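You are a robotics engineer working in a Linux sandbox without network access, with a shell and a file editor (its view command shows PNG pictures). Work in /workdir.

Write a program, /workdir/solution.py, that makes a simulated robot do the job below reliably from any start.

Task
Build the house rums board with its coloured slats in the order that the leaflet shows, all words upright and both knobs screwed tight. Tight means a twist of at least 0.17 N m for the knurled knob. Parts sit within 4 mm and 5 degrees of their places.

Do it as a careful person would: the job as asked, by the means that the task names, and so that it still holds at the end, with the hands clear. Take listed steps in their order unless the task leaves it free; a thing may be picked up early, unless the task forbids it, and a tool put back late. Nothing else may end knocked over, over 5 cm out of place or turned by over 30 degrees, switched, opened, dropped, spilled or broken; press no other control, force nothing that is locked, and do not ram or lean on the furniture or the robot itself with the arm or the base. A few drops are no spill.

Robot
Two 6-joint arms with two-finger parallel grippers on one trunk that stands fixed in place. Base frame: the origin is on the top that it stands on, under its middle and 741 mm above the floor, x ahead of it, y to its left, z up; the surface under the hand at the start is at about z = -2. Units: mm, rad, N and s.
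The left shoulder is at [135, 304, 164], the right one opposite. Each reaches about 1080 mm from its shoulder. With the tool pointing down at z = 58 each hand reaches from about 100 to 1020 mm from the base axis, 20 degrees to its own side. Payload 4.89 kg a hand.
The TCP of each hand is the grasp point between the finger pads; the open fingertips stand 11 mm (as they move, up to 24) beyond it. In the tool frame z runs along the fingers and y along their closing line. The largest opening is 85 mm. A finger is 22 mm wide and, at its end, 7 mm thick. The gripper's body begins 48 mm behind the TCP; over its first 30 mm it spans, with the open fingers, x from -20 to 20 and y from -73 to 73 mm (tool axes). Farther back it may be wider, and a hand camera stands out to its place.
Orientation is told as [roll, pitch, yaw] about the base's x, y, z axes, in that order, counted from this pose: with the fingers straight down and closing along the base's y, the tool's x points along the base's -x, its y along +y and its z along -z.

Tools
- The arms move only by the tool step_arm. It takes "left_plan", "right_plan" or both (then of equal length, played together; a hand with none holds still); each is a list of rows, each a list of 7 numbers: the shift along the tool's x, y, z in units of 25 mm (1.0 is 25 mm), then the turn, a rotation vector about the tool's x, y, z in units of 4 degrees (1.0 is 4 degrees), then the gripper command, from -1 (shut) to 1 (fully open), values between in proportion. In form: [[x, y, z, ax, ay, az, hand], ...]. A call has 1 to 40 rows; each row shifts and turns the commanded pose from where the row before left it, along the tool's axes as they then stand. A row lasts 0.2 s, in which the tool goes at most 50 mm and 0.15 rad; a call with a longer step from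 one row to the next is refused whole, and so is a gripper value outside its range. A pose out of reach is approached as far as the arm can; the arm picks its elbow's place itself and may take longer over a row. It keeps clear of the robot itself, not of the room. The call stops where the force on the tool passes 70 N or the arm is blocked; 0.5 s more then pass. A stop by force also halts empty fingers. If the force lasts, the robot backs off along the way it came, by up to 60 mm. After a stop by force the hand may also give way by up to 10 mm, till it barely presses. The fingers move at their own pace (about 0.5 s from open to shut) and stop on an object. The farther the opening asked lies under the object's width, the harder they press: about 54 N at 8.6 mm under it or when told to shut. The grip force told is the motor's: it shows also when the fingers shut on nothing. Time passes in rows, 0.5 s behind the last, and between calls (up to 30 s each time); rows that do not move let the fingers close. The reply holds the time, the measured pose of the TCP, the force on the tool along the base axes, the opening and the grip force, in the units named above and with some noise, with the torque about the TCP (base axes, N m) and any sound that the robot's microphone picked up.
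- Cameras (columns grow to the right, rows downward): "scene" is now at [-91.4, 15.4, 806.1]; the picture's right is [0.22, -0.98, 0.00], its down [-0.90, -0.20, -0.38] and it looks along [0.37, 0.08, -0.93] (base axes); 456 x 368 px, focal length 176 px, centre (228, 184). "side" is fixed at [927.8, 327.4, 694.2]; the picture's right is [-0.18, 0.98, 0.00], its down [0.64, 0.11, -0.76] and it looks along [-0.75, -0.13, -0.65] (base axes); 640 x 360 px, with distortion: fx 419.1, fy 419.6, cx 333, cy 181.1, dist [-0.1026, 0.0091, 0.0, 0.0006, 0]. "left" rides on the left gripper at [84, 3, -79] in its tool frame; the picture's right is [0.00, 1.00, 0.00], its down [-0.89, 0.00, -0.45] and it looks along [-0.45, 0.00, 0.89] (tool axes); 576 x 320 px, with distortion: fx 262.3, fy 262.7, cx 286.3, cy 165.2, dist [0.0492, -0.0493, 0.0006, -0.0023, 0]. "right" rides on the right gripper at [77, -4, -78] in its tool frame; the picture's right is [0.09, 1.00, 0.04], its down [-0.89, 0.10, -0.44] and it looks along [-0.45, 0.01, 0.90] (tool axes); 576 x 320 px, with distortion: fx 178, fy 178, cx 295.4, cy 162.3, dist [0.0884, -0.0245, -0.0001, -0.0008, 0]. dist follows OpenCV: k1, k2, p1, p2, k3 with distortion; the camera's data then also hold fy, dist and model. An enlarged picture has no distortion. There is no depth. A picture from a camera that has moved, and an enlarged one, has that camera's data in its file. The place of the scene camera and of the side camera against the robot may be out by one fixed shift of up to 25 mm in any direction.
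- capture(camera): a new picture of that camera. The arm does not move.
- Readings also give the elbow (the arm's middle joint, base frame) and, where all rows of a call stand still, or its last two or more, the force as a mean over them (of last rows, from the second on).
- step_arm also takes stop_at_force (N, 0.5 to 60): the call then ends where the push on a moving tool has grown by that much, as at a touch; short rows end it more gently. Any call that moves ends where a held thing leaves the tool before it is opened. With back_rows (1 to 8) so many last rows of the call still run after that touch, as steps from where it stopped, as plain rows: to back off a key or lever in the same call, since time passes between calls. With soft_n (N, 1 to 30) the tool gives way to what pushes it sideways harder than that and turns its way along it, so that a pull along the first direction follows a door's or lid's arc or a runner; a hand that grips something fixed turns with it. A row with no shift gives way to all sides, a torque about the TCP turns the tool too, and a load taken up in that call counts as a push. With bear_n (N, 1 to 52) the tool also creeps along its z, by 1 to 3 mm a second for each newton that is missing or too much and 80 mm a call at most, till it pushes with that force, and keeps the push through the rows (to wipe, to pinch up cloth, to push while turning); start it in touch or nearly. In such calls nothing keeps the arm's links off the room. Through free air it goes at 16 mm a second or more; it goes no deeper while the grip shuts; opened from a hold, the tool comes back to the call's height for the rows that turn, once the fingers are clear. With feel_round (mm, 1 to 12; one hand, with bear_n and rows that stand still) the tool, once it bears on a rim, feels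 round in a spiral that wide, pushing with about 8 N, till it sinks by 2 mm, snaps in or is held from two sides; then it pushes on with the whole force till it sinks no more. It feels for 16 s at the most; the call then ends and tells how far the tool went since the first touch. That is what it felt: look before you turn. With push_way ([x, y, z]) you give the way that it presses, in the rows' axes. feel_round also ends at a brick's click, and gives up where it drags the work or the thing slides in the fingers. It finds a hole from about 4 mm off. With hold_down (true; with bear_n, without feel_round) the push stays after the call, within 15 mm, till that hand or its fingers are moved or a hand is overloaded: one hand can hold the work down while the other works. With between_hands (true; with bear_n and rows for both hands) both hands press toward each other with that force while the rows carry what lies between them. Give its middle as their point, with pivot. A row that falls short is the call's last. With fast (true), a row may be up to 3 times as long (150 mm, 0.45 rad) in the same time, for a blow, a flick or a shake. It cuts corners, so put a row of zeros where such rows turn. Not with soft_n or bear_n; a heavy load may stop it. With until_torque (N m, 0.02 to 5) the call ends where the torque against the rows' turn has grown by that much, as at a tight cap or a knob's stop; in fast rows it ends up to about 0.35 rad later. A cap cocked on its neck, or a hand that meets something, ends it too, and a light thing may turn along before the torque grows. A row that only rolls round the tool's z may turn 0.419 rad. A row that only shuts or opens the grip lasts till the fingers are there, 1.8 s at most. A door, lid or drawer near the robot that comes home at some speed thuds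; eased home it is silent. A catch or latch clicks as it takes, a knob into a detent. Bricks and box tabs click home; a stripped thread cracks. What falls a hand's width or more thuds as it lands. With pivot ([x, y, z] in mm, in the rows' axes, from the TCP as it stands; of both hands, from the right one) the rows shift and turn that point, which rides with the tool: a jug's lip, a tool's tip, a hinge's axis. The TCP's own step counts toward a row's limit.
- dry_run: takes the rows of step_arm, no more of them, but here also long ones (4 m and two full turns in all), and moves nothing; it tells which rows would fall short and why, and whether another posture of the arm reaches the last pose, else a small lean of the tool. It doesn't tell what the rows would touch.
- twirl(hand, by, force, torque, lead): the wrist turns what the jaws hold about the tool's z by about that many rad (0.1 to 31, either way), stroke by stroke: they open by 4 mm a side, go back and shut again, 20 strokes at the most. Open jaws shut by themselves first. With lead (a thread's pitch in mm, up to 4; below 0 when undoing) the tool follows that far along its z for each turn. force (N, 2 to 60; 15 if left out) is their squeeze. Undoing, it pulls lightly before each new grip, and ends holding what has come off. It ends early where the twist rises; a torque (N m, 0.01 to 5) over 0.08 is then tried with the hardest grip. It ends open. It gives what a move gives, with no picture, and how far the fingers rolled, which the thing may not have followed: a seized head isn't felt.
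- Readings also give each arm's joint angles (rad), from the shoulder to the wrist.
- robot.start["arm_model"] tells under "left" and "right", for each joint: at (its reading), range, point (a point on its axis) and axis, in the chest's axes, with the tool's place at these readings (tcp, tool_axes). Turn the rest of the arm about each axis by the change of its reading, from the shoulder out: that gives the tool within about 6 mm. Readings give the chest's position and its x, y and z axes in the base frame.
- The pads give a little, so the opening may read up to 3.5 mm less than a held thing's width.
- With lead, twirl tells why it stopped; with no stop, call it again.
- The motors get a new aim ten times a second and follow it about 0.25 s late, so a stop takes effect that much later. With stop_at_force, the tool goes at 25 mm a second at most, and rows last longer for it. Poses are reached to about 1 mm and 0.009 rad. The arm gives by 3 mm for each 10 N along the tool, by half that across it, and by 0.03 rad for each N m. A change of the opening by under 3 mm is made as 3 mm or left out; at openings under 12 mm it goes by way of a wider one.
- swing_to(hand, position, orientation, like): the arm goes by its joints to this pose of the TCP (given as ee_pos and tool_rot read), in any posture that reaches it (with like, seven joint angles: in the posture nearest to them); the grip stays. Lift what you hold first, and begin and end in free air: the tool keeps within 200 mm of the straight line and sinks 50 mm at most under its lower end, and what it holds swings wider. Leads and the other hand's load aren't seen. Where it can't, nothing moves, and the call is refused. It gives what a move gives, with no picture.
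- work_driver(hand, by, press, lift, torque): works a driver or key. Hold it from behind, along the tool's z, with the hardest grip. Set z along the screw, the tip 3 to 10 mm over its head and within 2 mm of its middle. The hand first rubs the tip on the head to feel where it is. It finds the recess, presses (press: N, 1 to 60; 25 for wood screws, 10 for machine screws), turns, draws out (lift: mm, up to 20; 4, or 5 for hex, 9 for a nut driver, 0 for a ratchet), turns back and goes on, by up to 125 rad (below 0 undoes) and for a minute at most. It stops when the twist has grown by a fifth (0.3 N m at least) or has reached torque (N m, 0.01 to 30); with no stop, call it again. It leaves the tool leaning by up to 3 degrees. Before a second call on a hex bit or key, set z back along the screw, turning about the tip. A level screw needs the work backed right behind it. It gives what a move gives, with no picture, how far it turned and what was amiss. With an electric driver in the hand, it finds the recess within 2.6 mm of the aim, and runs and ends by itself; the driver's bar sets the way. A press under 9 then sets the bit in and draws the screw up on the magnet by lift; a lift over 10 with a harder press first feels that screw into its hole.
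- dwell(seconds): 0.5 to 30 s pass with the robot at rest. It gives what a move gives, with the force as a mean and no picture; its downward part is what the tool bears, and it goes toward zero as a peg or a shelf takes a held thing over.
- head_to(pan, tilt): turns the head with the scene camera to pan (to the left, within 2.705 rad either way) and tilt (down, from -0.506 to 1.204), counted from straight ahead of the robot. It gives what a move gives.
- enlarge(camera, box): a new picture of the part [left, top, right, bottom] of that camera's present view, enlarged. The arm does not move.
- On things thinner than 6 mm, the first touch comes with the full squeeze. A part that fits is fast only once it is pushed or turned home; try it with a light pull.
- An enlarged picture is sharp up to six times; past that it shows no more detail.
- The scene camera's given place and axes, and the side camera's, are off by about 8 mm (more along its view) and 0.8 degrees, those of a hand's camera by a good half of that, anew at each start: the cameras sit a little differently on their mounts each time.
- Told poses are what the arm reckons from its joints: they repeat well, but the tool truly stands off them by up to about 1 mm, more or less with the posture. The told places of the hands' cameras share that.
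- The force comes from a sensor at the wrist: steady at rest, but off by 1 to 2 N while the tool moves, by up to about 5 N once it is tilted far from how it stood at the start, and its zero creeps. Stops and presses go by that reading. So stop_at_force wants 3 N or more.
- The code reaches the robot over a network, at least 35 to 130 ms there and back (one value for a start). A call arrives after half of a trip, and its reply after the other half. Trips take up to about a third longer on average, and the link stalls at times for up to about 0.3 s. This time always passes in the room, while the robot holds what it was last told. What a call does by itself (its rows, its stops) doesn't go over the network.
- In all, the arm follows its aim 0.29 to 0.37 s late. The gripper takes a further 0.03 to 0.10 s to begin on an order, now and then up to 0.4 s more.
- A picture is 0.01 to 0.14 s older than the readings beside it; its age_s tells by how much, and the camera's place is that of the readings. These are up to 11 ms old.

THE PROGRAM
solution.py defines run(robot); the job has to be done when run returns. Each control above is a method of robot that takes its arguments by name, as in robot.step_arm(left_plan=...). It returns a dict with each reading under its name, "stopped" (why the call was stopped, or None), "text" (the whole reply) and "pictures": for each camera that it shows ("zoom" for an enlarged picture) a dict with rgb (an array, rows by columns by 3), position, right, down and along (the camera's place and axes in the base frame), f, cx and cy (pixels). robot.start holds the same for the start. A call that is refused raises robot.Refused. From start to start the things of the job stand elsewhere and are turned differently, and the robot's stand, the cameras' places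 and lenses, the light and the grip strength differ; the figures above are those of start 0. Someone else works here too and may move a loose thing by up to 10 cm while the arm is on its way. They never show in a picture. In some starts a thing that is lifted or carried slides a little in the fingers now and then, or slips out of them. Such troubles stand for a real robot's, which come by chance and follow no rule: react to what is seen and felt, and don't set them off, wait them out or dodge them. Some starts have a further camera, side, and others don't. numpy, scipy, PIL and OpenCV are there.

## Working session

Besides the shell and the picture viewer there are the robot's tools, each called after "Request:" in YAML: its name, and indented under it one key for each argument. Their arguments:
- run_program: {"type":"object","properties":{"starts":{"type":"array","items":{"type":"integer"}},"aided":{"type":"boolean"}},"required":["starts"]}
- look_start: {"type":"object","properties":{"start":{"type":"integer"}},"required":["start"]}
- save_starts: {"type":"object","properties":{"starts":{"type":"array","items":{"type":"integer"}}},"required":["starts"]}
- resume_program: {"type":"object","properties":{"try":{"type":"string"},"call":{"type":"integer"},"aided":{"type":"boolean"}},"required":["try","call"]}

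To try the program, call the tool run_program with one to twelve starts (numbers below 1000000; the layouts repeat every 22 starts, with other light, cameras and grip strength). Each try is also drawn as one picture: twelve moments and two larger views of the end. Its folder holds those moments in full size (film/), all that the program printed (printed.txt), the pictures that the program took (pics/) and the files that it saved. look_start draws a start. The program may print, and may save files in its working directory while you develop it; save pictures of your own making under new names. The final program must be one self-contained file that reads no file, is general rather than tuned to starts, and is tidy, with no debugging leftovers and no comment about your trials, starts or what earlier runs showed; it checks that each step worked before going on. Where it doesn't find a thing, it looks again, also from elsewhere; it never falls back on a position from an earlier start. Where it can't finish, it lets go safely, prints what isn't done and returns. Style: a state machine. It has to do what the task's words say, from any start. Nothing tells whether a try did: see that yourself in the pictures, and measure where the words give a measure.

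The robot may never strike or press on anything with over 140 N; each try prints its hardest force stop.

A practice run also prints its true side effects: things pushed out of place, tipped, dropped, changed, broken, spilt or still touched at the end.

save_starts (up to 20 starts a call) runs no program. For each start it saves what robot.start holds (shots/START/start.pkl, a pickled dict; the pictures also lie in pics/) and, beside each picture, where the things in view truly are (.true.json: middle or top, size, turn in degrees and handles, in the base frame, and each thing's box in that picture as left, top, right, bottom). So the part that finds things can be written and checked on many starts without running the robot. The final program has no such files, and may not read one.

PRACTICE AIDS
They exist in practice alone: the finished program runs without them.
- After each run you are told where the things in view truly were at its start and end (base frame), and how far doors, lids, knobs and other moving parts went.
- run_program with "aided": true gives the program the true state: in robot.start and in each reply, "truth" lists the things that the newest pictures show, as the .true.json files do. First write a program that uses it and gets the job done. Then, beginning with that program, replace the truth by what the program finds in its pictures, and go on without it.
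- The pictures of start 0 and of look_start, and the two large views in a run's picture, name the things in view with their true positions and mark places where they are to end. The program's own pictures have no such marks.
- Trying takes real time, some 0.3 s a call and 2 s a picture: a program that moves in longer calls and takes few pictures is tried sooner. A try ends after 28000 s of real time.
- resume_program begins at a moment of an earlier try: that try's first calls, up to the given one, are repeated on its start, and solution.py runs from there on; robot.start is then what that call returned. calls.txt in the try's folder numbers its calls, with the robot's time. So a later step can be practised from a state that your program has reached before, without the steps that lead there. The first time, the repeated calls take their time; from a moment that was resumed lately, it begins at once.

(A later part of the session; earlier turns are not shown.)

Request:
run_program:
  starts: [100,101,102,103,104,105,106,107,108,109,110,111]

```text
start 100: the program ran to its end; ended at 945 s after 419 calls; force stops 0; side effects: none; picture: runs/040_start100/film.png
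truly, at the start (base frame, mm): board foot middle [288.0, -2.0, 15.0], turned 88.0 degrees; grooved post middle [384.0, -135.0, 110.0], turned -92.0 degrees; grooved post middle [452.0, -134.0, 110.0], turned -89.0 degrees; hibiscus slat middle [267.0, 242.0, 16.0], turned 85.0 degrees; mint slat middle [184.0, 249.0, 16.0], turned 85.0 degrees; banana slat middle [350.0, 235.0, 16.0], turned 85.0 degrees; coconut slat middle [309.0, 239.0, 16.0], turned -95.0 degrees; coffee slat middle [226.0, 245.0, 16.0], turned -95.0 degrees; title rail middle [139.0, 30.0, 10.0], turned 80.0 degrees; knurled knob middle [463.0, 46.0, 4.0], turned -67.0 degrees; knurled knob middle [357.0, -244.0, 4.0], turned -140.0 degrees; post block middle [418.0, -134.0, 13.0], turned -89.0 degrees; leaflet middle [638.0, -25.0, 128.0], turned -96.0 degrees
truly, at the end (base frame, mm): board foot middle [285.0, 1.0, 15.0], turned 86.0 degrees; grooved post middle [290.0, 82.0, 110.0], turned -94.0 degrees; grooved post middle [280.0, -80.0, 110.0], turned 86.0 degrees; hibiscus slat middle [285.0, -1.0, 49.0], turned 86.0 degrees; mint slat middle [285.0, -1.0, 78.0], turned 86.0 degrees; banana slat middle [285.0, 1.0, 106.0], turned 86.0 degrees; coconut slat middle [285.0, 0.0, 134.0], turned -94.0 degrees; coffee slat middle [285.0, -1.0, 163.0], turned -94.0 degrees; title rail middle [285.0, 0.0, 193.0], turned 87.0 degrees; knurled knob middle [290.0, 85.0, 216.0], turned -177.0 degrees; knurled knob middle [279.0, -84.0, 216.0], turned 167.0 degrees
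The board is built.

start 101: the program ran to its end; ended at 1167 s after 539 calls; force stops 0; side effects: none; picture: runs/040_start101/film.png
truly, at the start (base frame, mm): board foot middle [250.0, 52.0, 19.0], turned -88.0 degrees; grooved post middle [334.0, -143.0, 120.0], turned 56.0 degrees; grooved post middle [395.0, -184.0, 120.0], turned -124.0 degrees; hibiscus slat middle [224.0, 416.0, 20.0], turned 71.0 degrees; mint slat middle [182.0, 430.0, 20.0], turned 71.0 degrees; banana slat middle [267.0, 402.0, 20.0], turned 71.0 degrees; coconut slat middle [309.0, 388.0, 20.0], turned 71.0 degrees; coffee slat middle [351.0, 373.0, 20.0], turned 71.0 degrees; title rail middle [393.0, 69.0, 13.0], turned 61.0 degrees; knurled knob middle [125.0, -194.0, 8.0], turned -138.0 degrees; knurled knob middle [156.0, 56.0, 8.0], turned 99.0 degrees; leaflet middle [645.0, 57.0, 127.0], turned -86.0 degrees; post block middle [364.0, -164.0, 16.0], turned -124.0 degrees
truly, at the end (base frame, mm): board foot middle [250.0, 52.0, 19.0], turned -88.0 degrees; grooved post middle [252.0, -35.0, 120.0], turned 91.0 degrees; grooved post middle [247.0, 138.0, 120.0], turned -89.0 degrees; hibiscus slat middle [249.0, 54.0, 56.0], turned -88.0 degrees; mint slat middle [250.0, 52.0, 86.0], turned -88.0 degrees; banana slat middle [250.0, 51.0, 116.0], turned -89.0 degrees; coconut slat middle [250.0, 52.0, 147.0], turned -89.0 degrees; coffee slat middle [250.0, 51.0, 177.0], turned -88.0 degrees; title rail middle [250.0, 51.0, 209.0], turned 92.0 degrees; knurled knob middle [247.0, 142.0, 234.0], turned -112.0 degrees; knurled knob middle [252.0, -39.0, 234.0], turned 10.0 degrees
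Setback: the left arm: stopped in row 7 (left hand): the held thing left the tool; the commanded pose is now the measured one
The board is built.

start 102: the program ran to its end; ended at 964 s after 406 calls; force stops 0; side effects: none; picture: runs/040_start102/film.png
truly, at the start (base frame, mm): board foot middle [365.0, 153.0, 15.0], turned -139.0 degrees; grooved post middle [242.0, -140.0, 110.0], turned 64.0 degrees; grooved post middle [304.0, -169.0, 110.0], turned -116.0 degrees; mint slat middle [438.0, 419.0, 15.0], turned 65.0 degrees; hibiscus slat middle [324.0, 472.0, 15.0], turned -115.0 degrees; coconut slat middle [400.0, 437.0, 15.0], turned 65.0 degrees; banana slat middle [476.0, 401.0, 15.0], turned 65.0 degrees; coffee slat middle [362.0, 454.0, 15.0], turned -115.0 degrees; title rail middle [100.0, 205.0, 9.0], turned -112.0 degrees; knurled knob middle [504.0, -88.0, 4.0], turned -116.0 degrees; knurled knob middle [457.0, -27.0, 4.0], turned 40.0 degrees; leaflet middle [658.0, 12.0, 138.0], turned -95.0 degrees; slat block middle [400.0, 437.0, 2.0], turned -115.0 degrees; post block middle [273.0, -155.0, 12.0], turned -116.0 degrees
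truly, at the end (base frame, mm): board foot middle [366.0, 152.0, 15.0], turned -141.0 degrees; grooved post middle [428.0, 203.0, 110.0], turned -141.0 degrees; grooved post middle [302.0, 100.0, 110.0], turned 38.0 degrees; mint slat middle [365.0, 151.0, 49.0], turned 39.0 degrees; hibiscus slat middle [365.0, 151.0, 77.0], turned -141.0 degrees; coconut slat middle [365.0, 151.0, 106.0], turned 40.0 degrees; banana slat middle [364.0, 151.0, 135.0], turned 40.0 degrees; coffee slat middle [364.0, 151.0, 163.0], turned -140.0 degrees; title rail middle [365.0, 152.0, 194.0], turned -141.0 degrees; knurled knob middle [431.0, 206.0, 217.0], turned 172.0 degrees; knurled knob middle [299.0, 98.0, 217.0], turned 18.0 degrees
The board is built.

start 103: the program ran to its end; ended at 873 s after 407 calls; force stops 0; side effects: none; picture: runs/040_start103/film.png
truly, at the start (base frame, mm): board foot middle [376.0, 24.0, 14.0], turned -98.0 degrees; grooved post middle [361.0, -252.0, 109.0], turned 98.0 degrees; grooved post middle [429.0, -242.0, 109.0], turned -82.0 degrees; hibiscus slat middle [500.0, 295.0, 15.0], turned 96.0 degrees; coffee slat middle [334.0, 279.0, 15.0], turned 96.0 degrees; coconut slat middle [458.0, 291.0, 15.0], turned 96.0 degrees; banana slat middle [375.0, 283.0, 15.0], turned 96.0 degrees; mint slat middle [417.0, 287.0, 15.0], turned 96.0 degrees; title rail middle [201.0, -72.0, 8.0], turned 78.0 degrees; knurled knob middle [440.0, -60.0, 3.0], turned -173.0 degrees; knurled knob middle [376.0, -152.0, 3.0], turned -162.0 degrees; leaflet middle [663.0, -129.0, 120.0], turned -92.0 degrees; slat block middle [417.0, 287.0, 2.0], turned -84.0 degrees; post block middle [395.0, -247.0, 11.0], turned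 -82.0 degrees
truly, at the end (base frame, mm): board foot middle [375.0, 24.0, 14.0], turned -99.0 degrees; grooved post middle [362.0, -57.0, 109.0], turned 80.0 degrees; grooved post middle [387.0, 104.0, 109.0], turned -99.0 degrees; hibiscus slat middle [375.0, 24.0, 48.0], turned 82.0 degrees; coffee slat middle [374.0, 23.0, 77.0], turned 82.0 degrees; coconut slat middle [375.0, 24.0, 105.0], turned 82.0 degrees; banana slat middle [375.0, 23.0, 133.0], turned 82.0 degrees; mint slat middle [374.0, 24.0, 162.0], turned 82.0 degrees; title rail middle [374.0, 24.0, 192.0], turned 82.0 degrees; knurled knob middle [362.0, -60.0, 216.0], turned -116.0 degrees; knurled knob middle [387.0, 107.0, 216.0], turned -11.0 degrees
The board is built.

start 104: the program ran to its end; ended at 1127 s after 507 calls; force stops 0; side effects: none; picture: runs/040_start104/film.png
truly, at the start (base frame, mm): board foot middle [379.0, -124.0, 20.0], turned -101.0 degrees; grooved post middle [421.0, -348.0, 122.0], turned 62.0 degrees; grooved post middle [486.0, -383.0, 122.0], turned -118.0 degrees; banana slat middle [193.0, 154.0, 21.0], turned 116.0 degrees; coffee slat middle [314.0, 214.0, 21.0], turned -64.0 degrees; coconut slat middle [153.0, 134.0, 21.0], turned -64.0 degrees; hibiscus slat middle [233.0, 174.0, 21.0], turned -64.0 degrees; mint slat middle [274.0, 194.0, 21.0], turned -64.0 degrees; title rail middle [253.0, -278.0, 14.0], turned 95.0 degrees; knurled knob middle [197.0, -60.0, 8.0], turned 48.0 degrees; knurled knob middle [114.0, -241.0, 8.0], turned -31.0 degrees; post block middle [454.0, -365.0, 17.0], turned -118.0 degrees; leaflet middle [664.0, -95.0, 137.0], turned -88.0 degrees
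truly, at the end (base frame, mm): board foot middle [379.0, -123.0, 20.0], turned -102.0 degrees; grooved post middle [397.0, -37.0, 122.0], turned -103.0 degrees; grooved post middle [361.0, -209.0, 122.0], turned 77.0 degrees; banana slat middle [379.0, -123.0, 57.0], turned 78.0 degrees; coffee slat middle [379.0, -122.0, 88.0], turned -102.0 degrees; coconut slat middle [378.0, -124.0, 118.0], turned -102.0 degrees; hibiscus slat middle [378.0, -124.0, 149.0], turned -102.0 degrees; mint slat middle [378.0, -125.0, 180.0], turned -102.0 degrees; title rail middle [378.0, -124.0, 213.0], turned 78.0 degrees; knurled knob middle [360.0, -213.0, 238.0], turned 61.0 degrees; knurled knob middle [398.0, -33.0, 238.0], turned -156.0 degrees
Setback: the left arm: stopped in row 9 (left hand): the held thing left the tool; the commanded pose is now the measured one
Setback: the left arm: stopped in row 4 (left hand): the held thing left the tool; the commanded pose is now the measured one
The board is built.

start 105: the program ran to its end; ended at 862 s after 404 calls; force stops 0; side effects: none; picture: runs/040_start105/film.png
truly, at the start (base frame, mm): board foot middle [337.0, 99.0, 13.0], turned -158.0 degrees; grooved post middle [263.0, -118.0, 107.0], turned 89.0 degrees; grooved post middle [331.0, -120.0, 107.0], turned 91.0 degrees; mint slat middle [287.0, 357.0, 14.0], turned -100.0 degrees; hibiscus slat middle [246.0, 364.0, 14.0], turned -100.0 degrees; coffee slat middle [369.0, 342.0, 14.0], turned 80.0 degrees; banana slat middle [328.0, 349.0, 14.0], turned 80.0 degrees; coconut slat middle [410.0, 334.0, 14.0], turned 80.0 degrees; title rail middle [92.0, 108.0, 7.0], turned -83.0 degrees; knurled knob middle [400.0, -92.0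, 2.0], turned -59.0 degrees; knurled knob middle [135.0, -86.0, 2.0], turned -61.0 degrees; leaflet middle [613.0, 242.0, 131.0], turned -88.0 degrees; post block middle [297.0, -119.0, 10.0], turned -91.0 degrees; slat block middle [328.0, 349.0, 1.0], turned -100.0 degrees
truly, at the end (base frame, mm): board foot middle [337.0, 99.0, 13.0], turned -158.0 degrees; grooved post middle [412.0, 129.0, 107.0], turned -159.0 degrees; grooved post middle [262.0, 69.0, 107.0], turned 21.0 degrees; mint slat middle [336.0, 99.0, 47.0], turned -158.0 degrees; hibiscus slat middle [336.0, 99.0, 75.0], turned 22.0 degrees; coffee slat middle [337.0, 99.0, 103.0], turned 22.0 degrees; banana slat middle [338.0, 99.0, 132.0], turned 22.0 degrees; coconut slat middle [337.0, 99.0, 160.0], turned 22.0 degrees; title rail middle [337.0, 100.0, 190.0], turned 22.0 degrees; knurled knob middle [416.0, 130.0, 213.0], turned -124.0 degrees; knurled knob middle [258.0, 68.0, 213.0], turned -128.0 degrees
The board is built.

start 106: the program ran to its end; ended at 856 s after 398 calls; force stops 0; side effects: none; picture: runs/040_start106/film.png
truly, at the start (base frame, mm): board foot middle [382.0, -14.0, 12.0], turned 78.0 degrees; grooved post middle [433.0, -238.0, 105.0], turned 82.0 degrees; grooved post middle [500.0, -247.0, 105.0], turned 84.0 degrees; mint slat middle [321.0, 244.0, 13.0], turned 93.0 degrees; coffee slat middle [280.0, 242.0, 13.0], turned 93.0 degrees; coconut slat middle [239.0, 239.0, 13.0], turned -87.0 degrees; banana slat middle [198.0, 237.0, 13.0], turned -87.0 degrees; hibiscus slat middle [362.0, 247.0, 13.0], turned 93.0 degrees; title rail middle [300.0, -229.0, 7.0], turned 97.0 degrees; knurled knob middle [470.0,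 -106.0, 2.0], turned 28.0 degrees; knurled knob middle [72.0, -221.0, 2.0], turned -80.0 degrees; leaflet middle [626.0, 44.0, 124.0], turned -89.0 degrees; post block middle [467.0, -242.0, 9.0], turned -98.0 degrees
truly, at the end (base frame, mm): board foot middle [382.0, -14.0, 12.0], turned 78.0 degrees; grooved post middle [398.0, 64.0, 105.0], turned -102.0 degrees; grooved post middle [366.0, -92.0, 105.0], turned 78.0 degrees; mint slat middle [382.0, -13.0, 46.0], turned 78.0 degrees; coffee slat middle [383.0, -13.0, 74.0], turned 78.0 degrees; coconut slat middle [383.0, -13.0, 101.0], turned -102.0 degrees; banana slat middle [382.0, -14.0, 129.0], turned -102.0 degrees; hibiscus slat middle [383.0, -13.0, 157.0], turned 79.0 degrees; title rail middle [383.0, -14.0, 187.0], turned 78.0 degrees; knurled knob middle [399.0, 67.0, 210.0], turned -2.0 degrees; knurled knob middle [366.0, -95.0, 210.0], turned -53.0 degrees
The board is built.

start 107: the program ran to its end; ended at 1065 s after 453 calls; force stops 0; side effects: none; picture: runs/040_start107/film.png
truly, at the start (base frame, mm): board foot middle [350.0, -138.0, 13.0], turned 121.0 degrees; grooved post middle [315.0, -372.0, 115.0], turned 110.0 degrees; grooved post middle [384.0, -346.0, 115.0], turned -70.0 degrees; hibiscus slat middle [145.0, 144.0, 14.0], turned 93.0 degrees; mint slat middle [280.0, 151.0, 14.0], turned 93.0 degrees; banana slat middle [325.0, 153.0, 14.0], turned 93.0 degrees; coconut slat middle [190.0, 146.0, 14.0], turned -87.0 degrees; coffee slat middle [235.0, 149.0, 14.0], turned -87.0 degrees; title rail middle [186.0, -141.0, 7.0], turned -84.0 degrees; knurled knob middle [117.0, -238.0, 1.0], turned 21.0 degrees; knurled knob middle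 [199.0, -417.0, 1.0], turned -12.0 degrees; leaflet middle [622.0, -156.0, 118.0], turned -91.0 degrees; post block middle [349.0, -359.0, 10.0], turned -70.0 degrees; slat block middle [235.0, 149.0, 0.0], turned -87.0 degrees
truly, at the end (base frame, mm): board foot middle [349.0, -138.0, 13.0], turned 121.0 degrees; grooved post middle [305.0, -63.0, 115.0], turned -60.0 degrees; grooved post middle [394.0, -213.0, 115.0], turned 120.0 degrees; hibiscus slat middle [350.0, -138.0, 50.0], turned -59.0 degrees; mint slat middle [349.0, -138.0, 80.0], turned -59.0 degrees; banana slat middle [349.0, -136.0, 111.0], turned 121.0 degrees; coconut slat middle [350.0, -138.0, 141.0], turned 121.0 degrees; coffee slat middle [350.0, -138.0, 172.0], turned 121.0 degrees; title rail middle [350.0, -138.0, 204.0], turned -60.0 degrees; knurled knob middle [303.0, -59.0, 230.0], turned 81.0 degrees; knurled knob middle [396.0, -217.0, 230.0], turned 138.0 degrees
The board is built.

start 108: the program ran to its end; ended at 963 s after 453 calls; force stops 0; side effects: none; picture: runs/040_start108/film.png
truly, at the start (base frame, mm): board foot middle [212.0, -18.0, 15.0], turned -90.0 degrees; grooved post middle [185.0, -223.0, 111.0], turned 97.0 degrees; grooved post middle [254.0, -215.0, 111.0], turned -83.0 degrees; mint slat middle [312.0, 314.0, 16.0], turned -48.0 degrees; coffee slat middle [281.0, 286.0, 16.0], turned -48.0 degrees; coconut slat middle [375.0, 372.0, 16.0], turned 132.0 degrees; banana slat middle [343.0, 343.0, 16.0], turned -48.0 degrees; hibiscus slat middle [250.0, 257.0, 16.0], turned -48.0 degrees; title rail middle [4.0, 173.0, 9.0], turned 71.0 degrees; knurled knob middle [367.0, -242.0, 4.0], turned -124.0 degrees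; knurled knob middle [91.0, 9.0, 4.0], turned 127.0 degrees; leaflet middle [551.0, 26.0, 129.0], turned -100.0 degrees; slat block middle [312.0, 314.0, 3.0], turned -48.0 degrees
truly, at the end (base frame, mm): board foot middle [211.0, -17.0, 15.0], turned -91.0 degrees; grooved post middle [212.0, 65.0, 111.0], turned -91.0 degrees; grooved post middle [210.0, -99.0, 111.0], turned 89.0 degrees; mint slat middle [210.0, -17.0, 78.0], turned -91.0 degrees; coffee slat middle [211.0, -18.0, 165.0], turned -91.0 degrees; coconut slat middle [211.0, -17.0, 136.0], turned 89.0 degrees; banana slat middle [211.0, -17.0, 50.0], turned -91.0 degrees; hibiscus slat middle [211.0, -18.0, 107.0], turned -91.0 degrees; title rail middle [211.0, -17.0, 196.0], turned 89.0 degrees; knurled knob middle [212.0, 69.0, 219.0], turned -68.0 degrees; knurled knob middle [210.0, -103.0, 219.0], turned -144.0 degrees
Not done: slat 1, slat 2, slat 3, slat 4, slat 5.

start 109: the program ran to its end; ended at 885 s after 402 calls; force stops 0; side effects: none; picture: runs/040_start109/film.png
truly, at the start (base frame, mm): board foot middle [288.0, 62.0, 13.0], turned 81.0 degrees; grooved post middle [251.0, -156.0, 109.0], turned 110.0 degrees; grooved post middle [316.0, -131.0, 109.0], turned -70.0 degrees; hibiscus slat middle [492.0, 355.0, 14.0], turned -94.0 degrees; mint slat middle [535.0, 353.0, 14.0], turned -94.0 degrees; banana slat middle [408.0, 361.0, 14.0], turned -94.0 degrees; coconut slat middle [365.0, 363.0, 14.0], turned -94.0 degrees; coffee slat middle [450.0, 358.0, 14.0], turned 86.0 degrees; title rail middle [464.0, 118.0, 8.0], turned -82.0 degrees; knurled knob middle [152.0, 19.0, 2.0], turned -96.0 degrees; knurled knob middle [386.0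, -28.0, 2.0], turned 46.0 degrees; leaflet middle [671.0, 60.0, 116.0], turned -91.0 degrees; slat block middle [450.0, 358.0, 1.0], turned -94.0 degrees; post block middle [284.0, -144.0, 10.0], turned -70.0 degrees
truly, at the end (base frame, mm): board foot middle [288.0, 62.0, 13.0], turned 81.0 degrees; grooved post middle [275.0, -19.0, 109.0], turned 80.0 degrees; grooved post middle [302.0, 143.0, 109.0], turned -100.0 degrees; hibiscus slat middle [289.0, 63.0, 48.0], turned 81.0 degrees; mint slat middle [288.0, 62.0, 77.0], turned 81.0 degrees; banana slat middle [288.0, 61.0, 106.0], turned 81.0 degrees; coconut slat middle [289.0, 63.0, 134.0], turned 81.0 degrees; coffee slat middle [289.0, 63.0, 163.0], turned -99.0 degrees; title rail middle [288.0, 63.0, 194.0], turned -99.0 degrees; knurled knob middle [274.0, -23.0, 218.0], turned 86.0 degrees; knurled knob middle [302.0, 147.0, 218.0], turned -107.0 degrees
The board is built.

start 110: the program ran to its end; ended at 930 s after 409 calls; force stops 0; side effects: none; picture: runs/040_start110/film.png
truly, at the start (base frame, mm): board foot middle [329.0, 148.0, 18.0], turned 171.0 degrees; grooved post middle [304.0, -142.0, 112.0], turned 79.0 degrees; grooved post middle [371.0, -155.0, 112.0], turned -101.0 degrees; banana slat middle [323.0, 397.0, 19.0], turned -82.0 degrees; coffee slat middle [447.0, 414.0, 19.0], turned 98.0 degrees; coconut slat middle [488.0, 420.0, 19.0], turned 98.0 degrees; mint slat middle [364.0, 402.0, 19.0], turned -82.0 degrees; hibiscus slat middle [405.0, 408.0, 19.0], turned 98.0 degrees; title rail middle [33.0, 135.0, 12.0], turned 149.0 degrees; knurled knob middle [462.0, -12.0, 7.0], turned -138.0 degrees; knurled knob middle [215.0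, 26.0, 7.0], turned -76.0 degrees; slat block middle [405.0, 408.0, 5.0], turned -82.0 degrees; leaflet middle [658.0, 135.0, 133.0], turned -91.0 degrees; post block middle [338.0, -148.0, 15.0], turned -101.0 degrees
truly, at the end (base frame, mm): board foot middle [327.0, 149.0, 18.0], turned 170.0 degrees; grooved post middle [406.0, 135.0, 112.0], turned 169.0 degrees; grooved post middle [247.0, 162.0, 112.0], turned -11.0 degrees; banana slat middle [327.0, 149.0, 52.0], turned 170.0 degrees; coffee slat middle [326.0, 149.0, 80.0], turned -10.0 degrees; coconut slat middle [328.0, 148.0, 108.0], turned -10.0 degrees; mint slat middle [326.0, 149.0, 136.0], turned 170.0 degrees; hibiscus slat middle [326.0, 149.0, 164.0], turned -10.0 degrees; title rail middle [326.0, 149.0, 195.0], turned 170.0 degrees; knurled knob middle [410.0, 134.0, 218.0], turned -48.0 degrees; knurled knob middle [244.0, 163.0, 218.0], turned -77.0 degrees
The board is built.

start 111: the program ran to its end; ended at 970 s after 430 calls; force stops 0; side effects: none; picture: runs/040_start111/film.png
truly, at the start (base frame, mm): board foot middle [309.0, 111.0, 12.0], turned 75.0 degrees; grooved post middle [245.0, -95.0, 108.0], turned 72.0 degrees; grooved post middle [311.0, -116.0, 108.0], turned 75.0 degrees; mint slat middle [222.0, 405.0, 13.0], turned 88.0 degrees; hibiscus slat middle [306.0, 402.0, 13.0], turned -92.0 degrees; coffee slat middle [264.0, 404.0, 13.0], turned 88.0 degrees; banana slat middle [179.0, 406.0, 13.0], turned 88.0 degrees; coconut slat middle [348.0, 401.0, 13.0], turned -92.0 degrees; title rail middle [110.0, 65.0, 6.0], turned 81.0 degrees; knurled knob middle [81.0, -204.0, 1.0], turned -178.0 degrees; knurled knob middle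 [285.0, -273.0, 1.0], turned 55.0 degrees; leaflet middle [553.0, 75.0, 115.0], turned -98.0 degrees; post block middle [278.0, -105.0, 9.0], turned -108.0 degrees
truly, at the end (base frame, mm): board foot middle [309.0, 111.0, 12.0], turned 75.0 degrees; grooved post middle [330.0, 190.0, 108.0], turned -106.0 degrees; grooved post middle [287.0, 32.0, 108.0], turned 75.0 degrees; mint slat middle [309.0, 111.0, 46.0], turned 75.0 degrees; hibiscus slat middle [309.0, 111.0, 75.0], turned 75.0 degrees; coffee slat middle [309.0, 112.0, 104.0], turned -105.0 degrees; banana slat middle [309.0, 111.0, 133.0], turned 75.0 degrees; coconut slat middle [309.0, 111.0, 161.0], turned 75.0 degrees; title rail middle [308.0, 112.0, 192.0], turned 75.0 degrees; knurled knob middle [286.0, 28.0, 216.0], turned -99.0 degrees; knurled knob middle [331.0, 194.0, 216.0], turned 48.0 degrees
The board is built.
```

```bash
cd /workdir && ls runs/040_start108 && ls runs/040_start108/pics | head -50 && cat runs/040_start108/printed.txt
```

```text
calls.txt
film
film.png
pics
printed.txt
solution.py
000_left.json
000_left.png
000_right.json
000_right.png
000_scene.json
000_scene.png
000_side.json
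000_side.png
001_right.json
001_right.png
002_left.json
002_left.png
003_scene.json
003_scene.png
009_scene.json
009_scene.png
010_zoom.json
010_zoom.png
011_zoom.json
011_zoom.png
012_zoom.json
012_zoom.png
013_zoom.json
013_zoom.png
014_scene.json
014_scene.png
015_zoom.json
015_zoom.png
018_zoom.json
018_zoom.png
021_zoom.json
021_zoom.png
022_zoom.json
022_zoom.png
025_zoom.json
025_zoom.png
026_zoom.json
026_zoom.png
028_zoom.json
028_zoom.png
029_zoom.json
029_zoom.png
032_zoom.json
032_zoom.png
033_zoom.json
033_zoom.png
035_zoom.json
035_zoom.png
039_zoom.json
039_zoom.png
Not done: slat 1, slat 2, slat 3, slat 4, slat 5.
```

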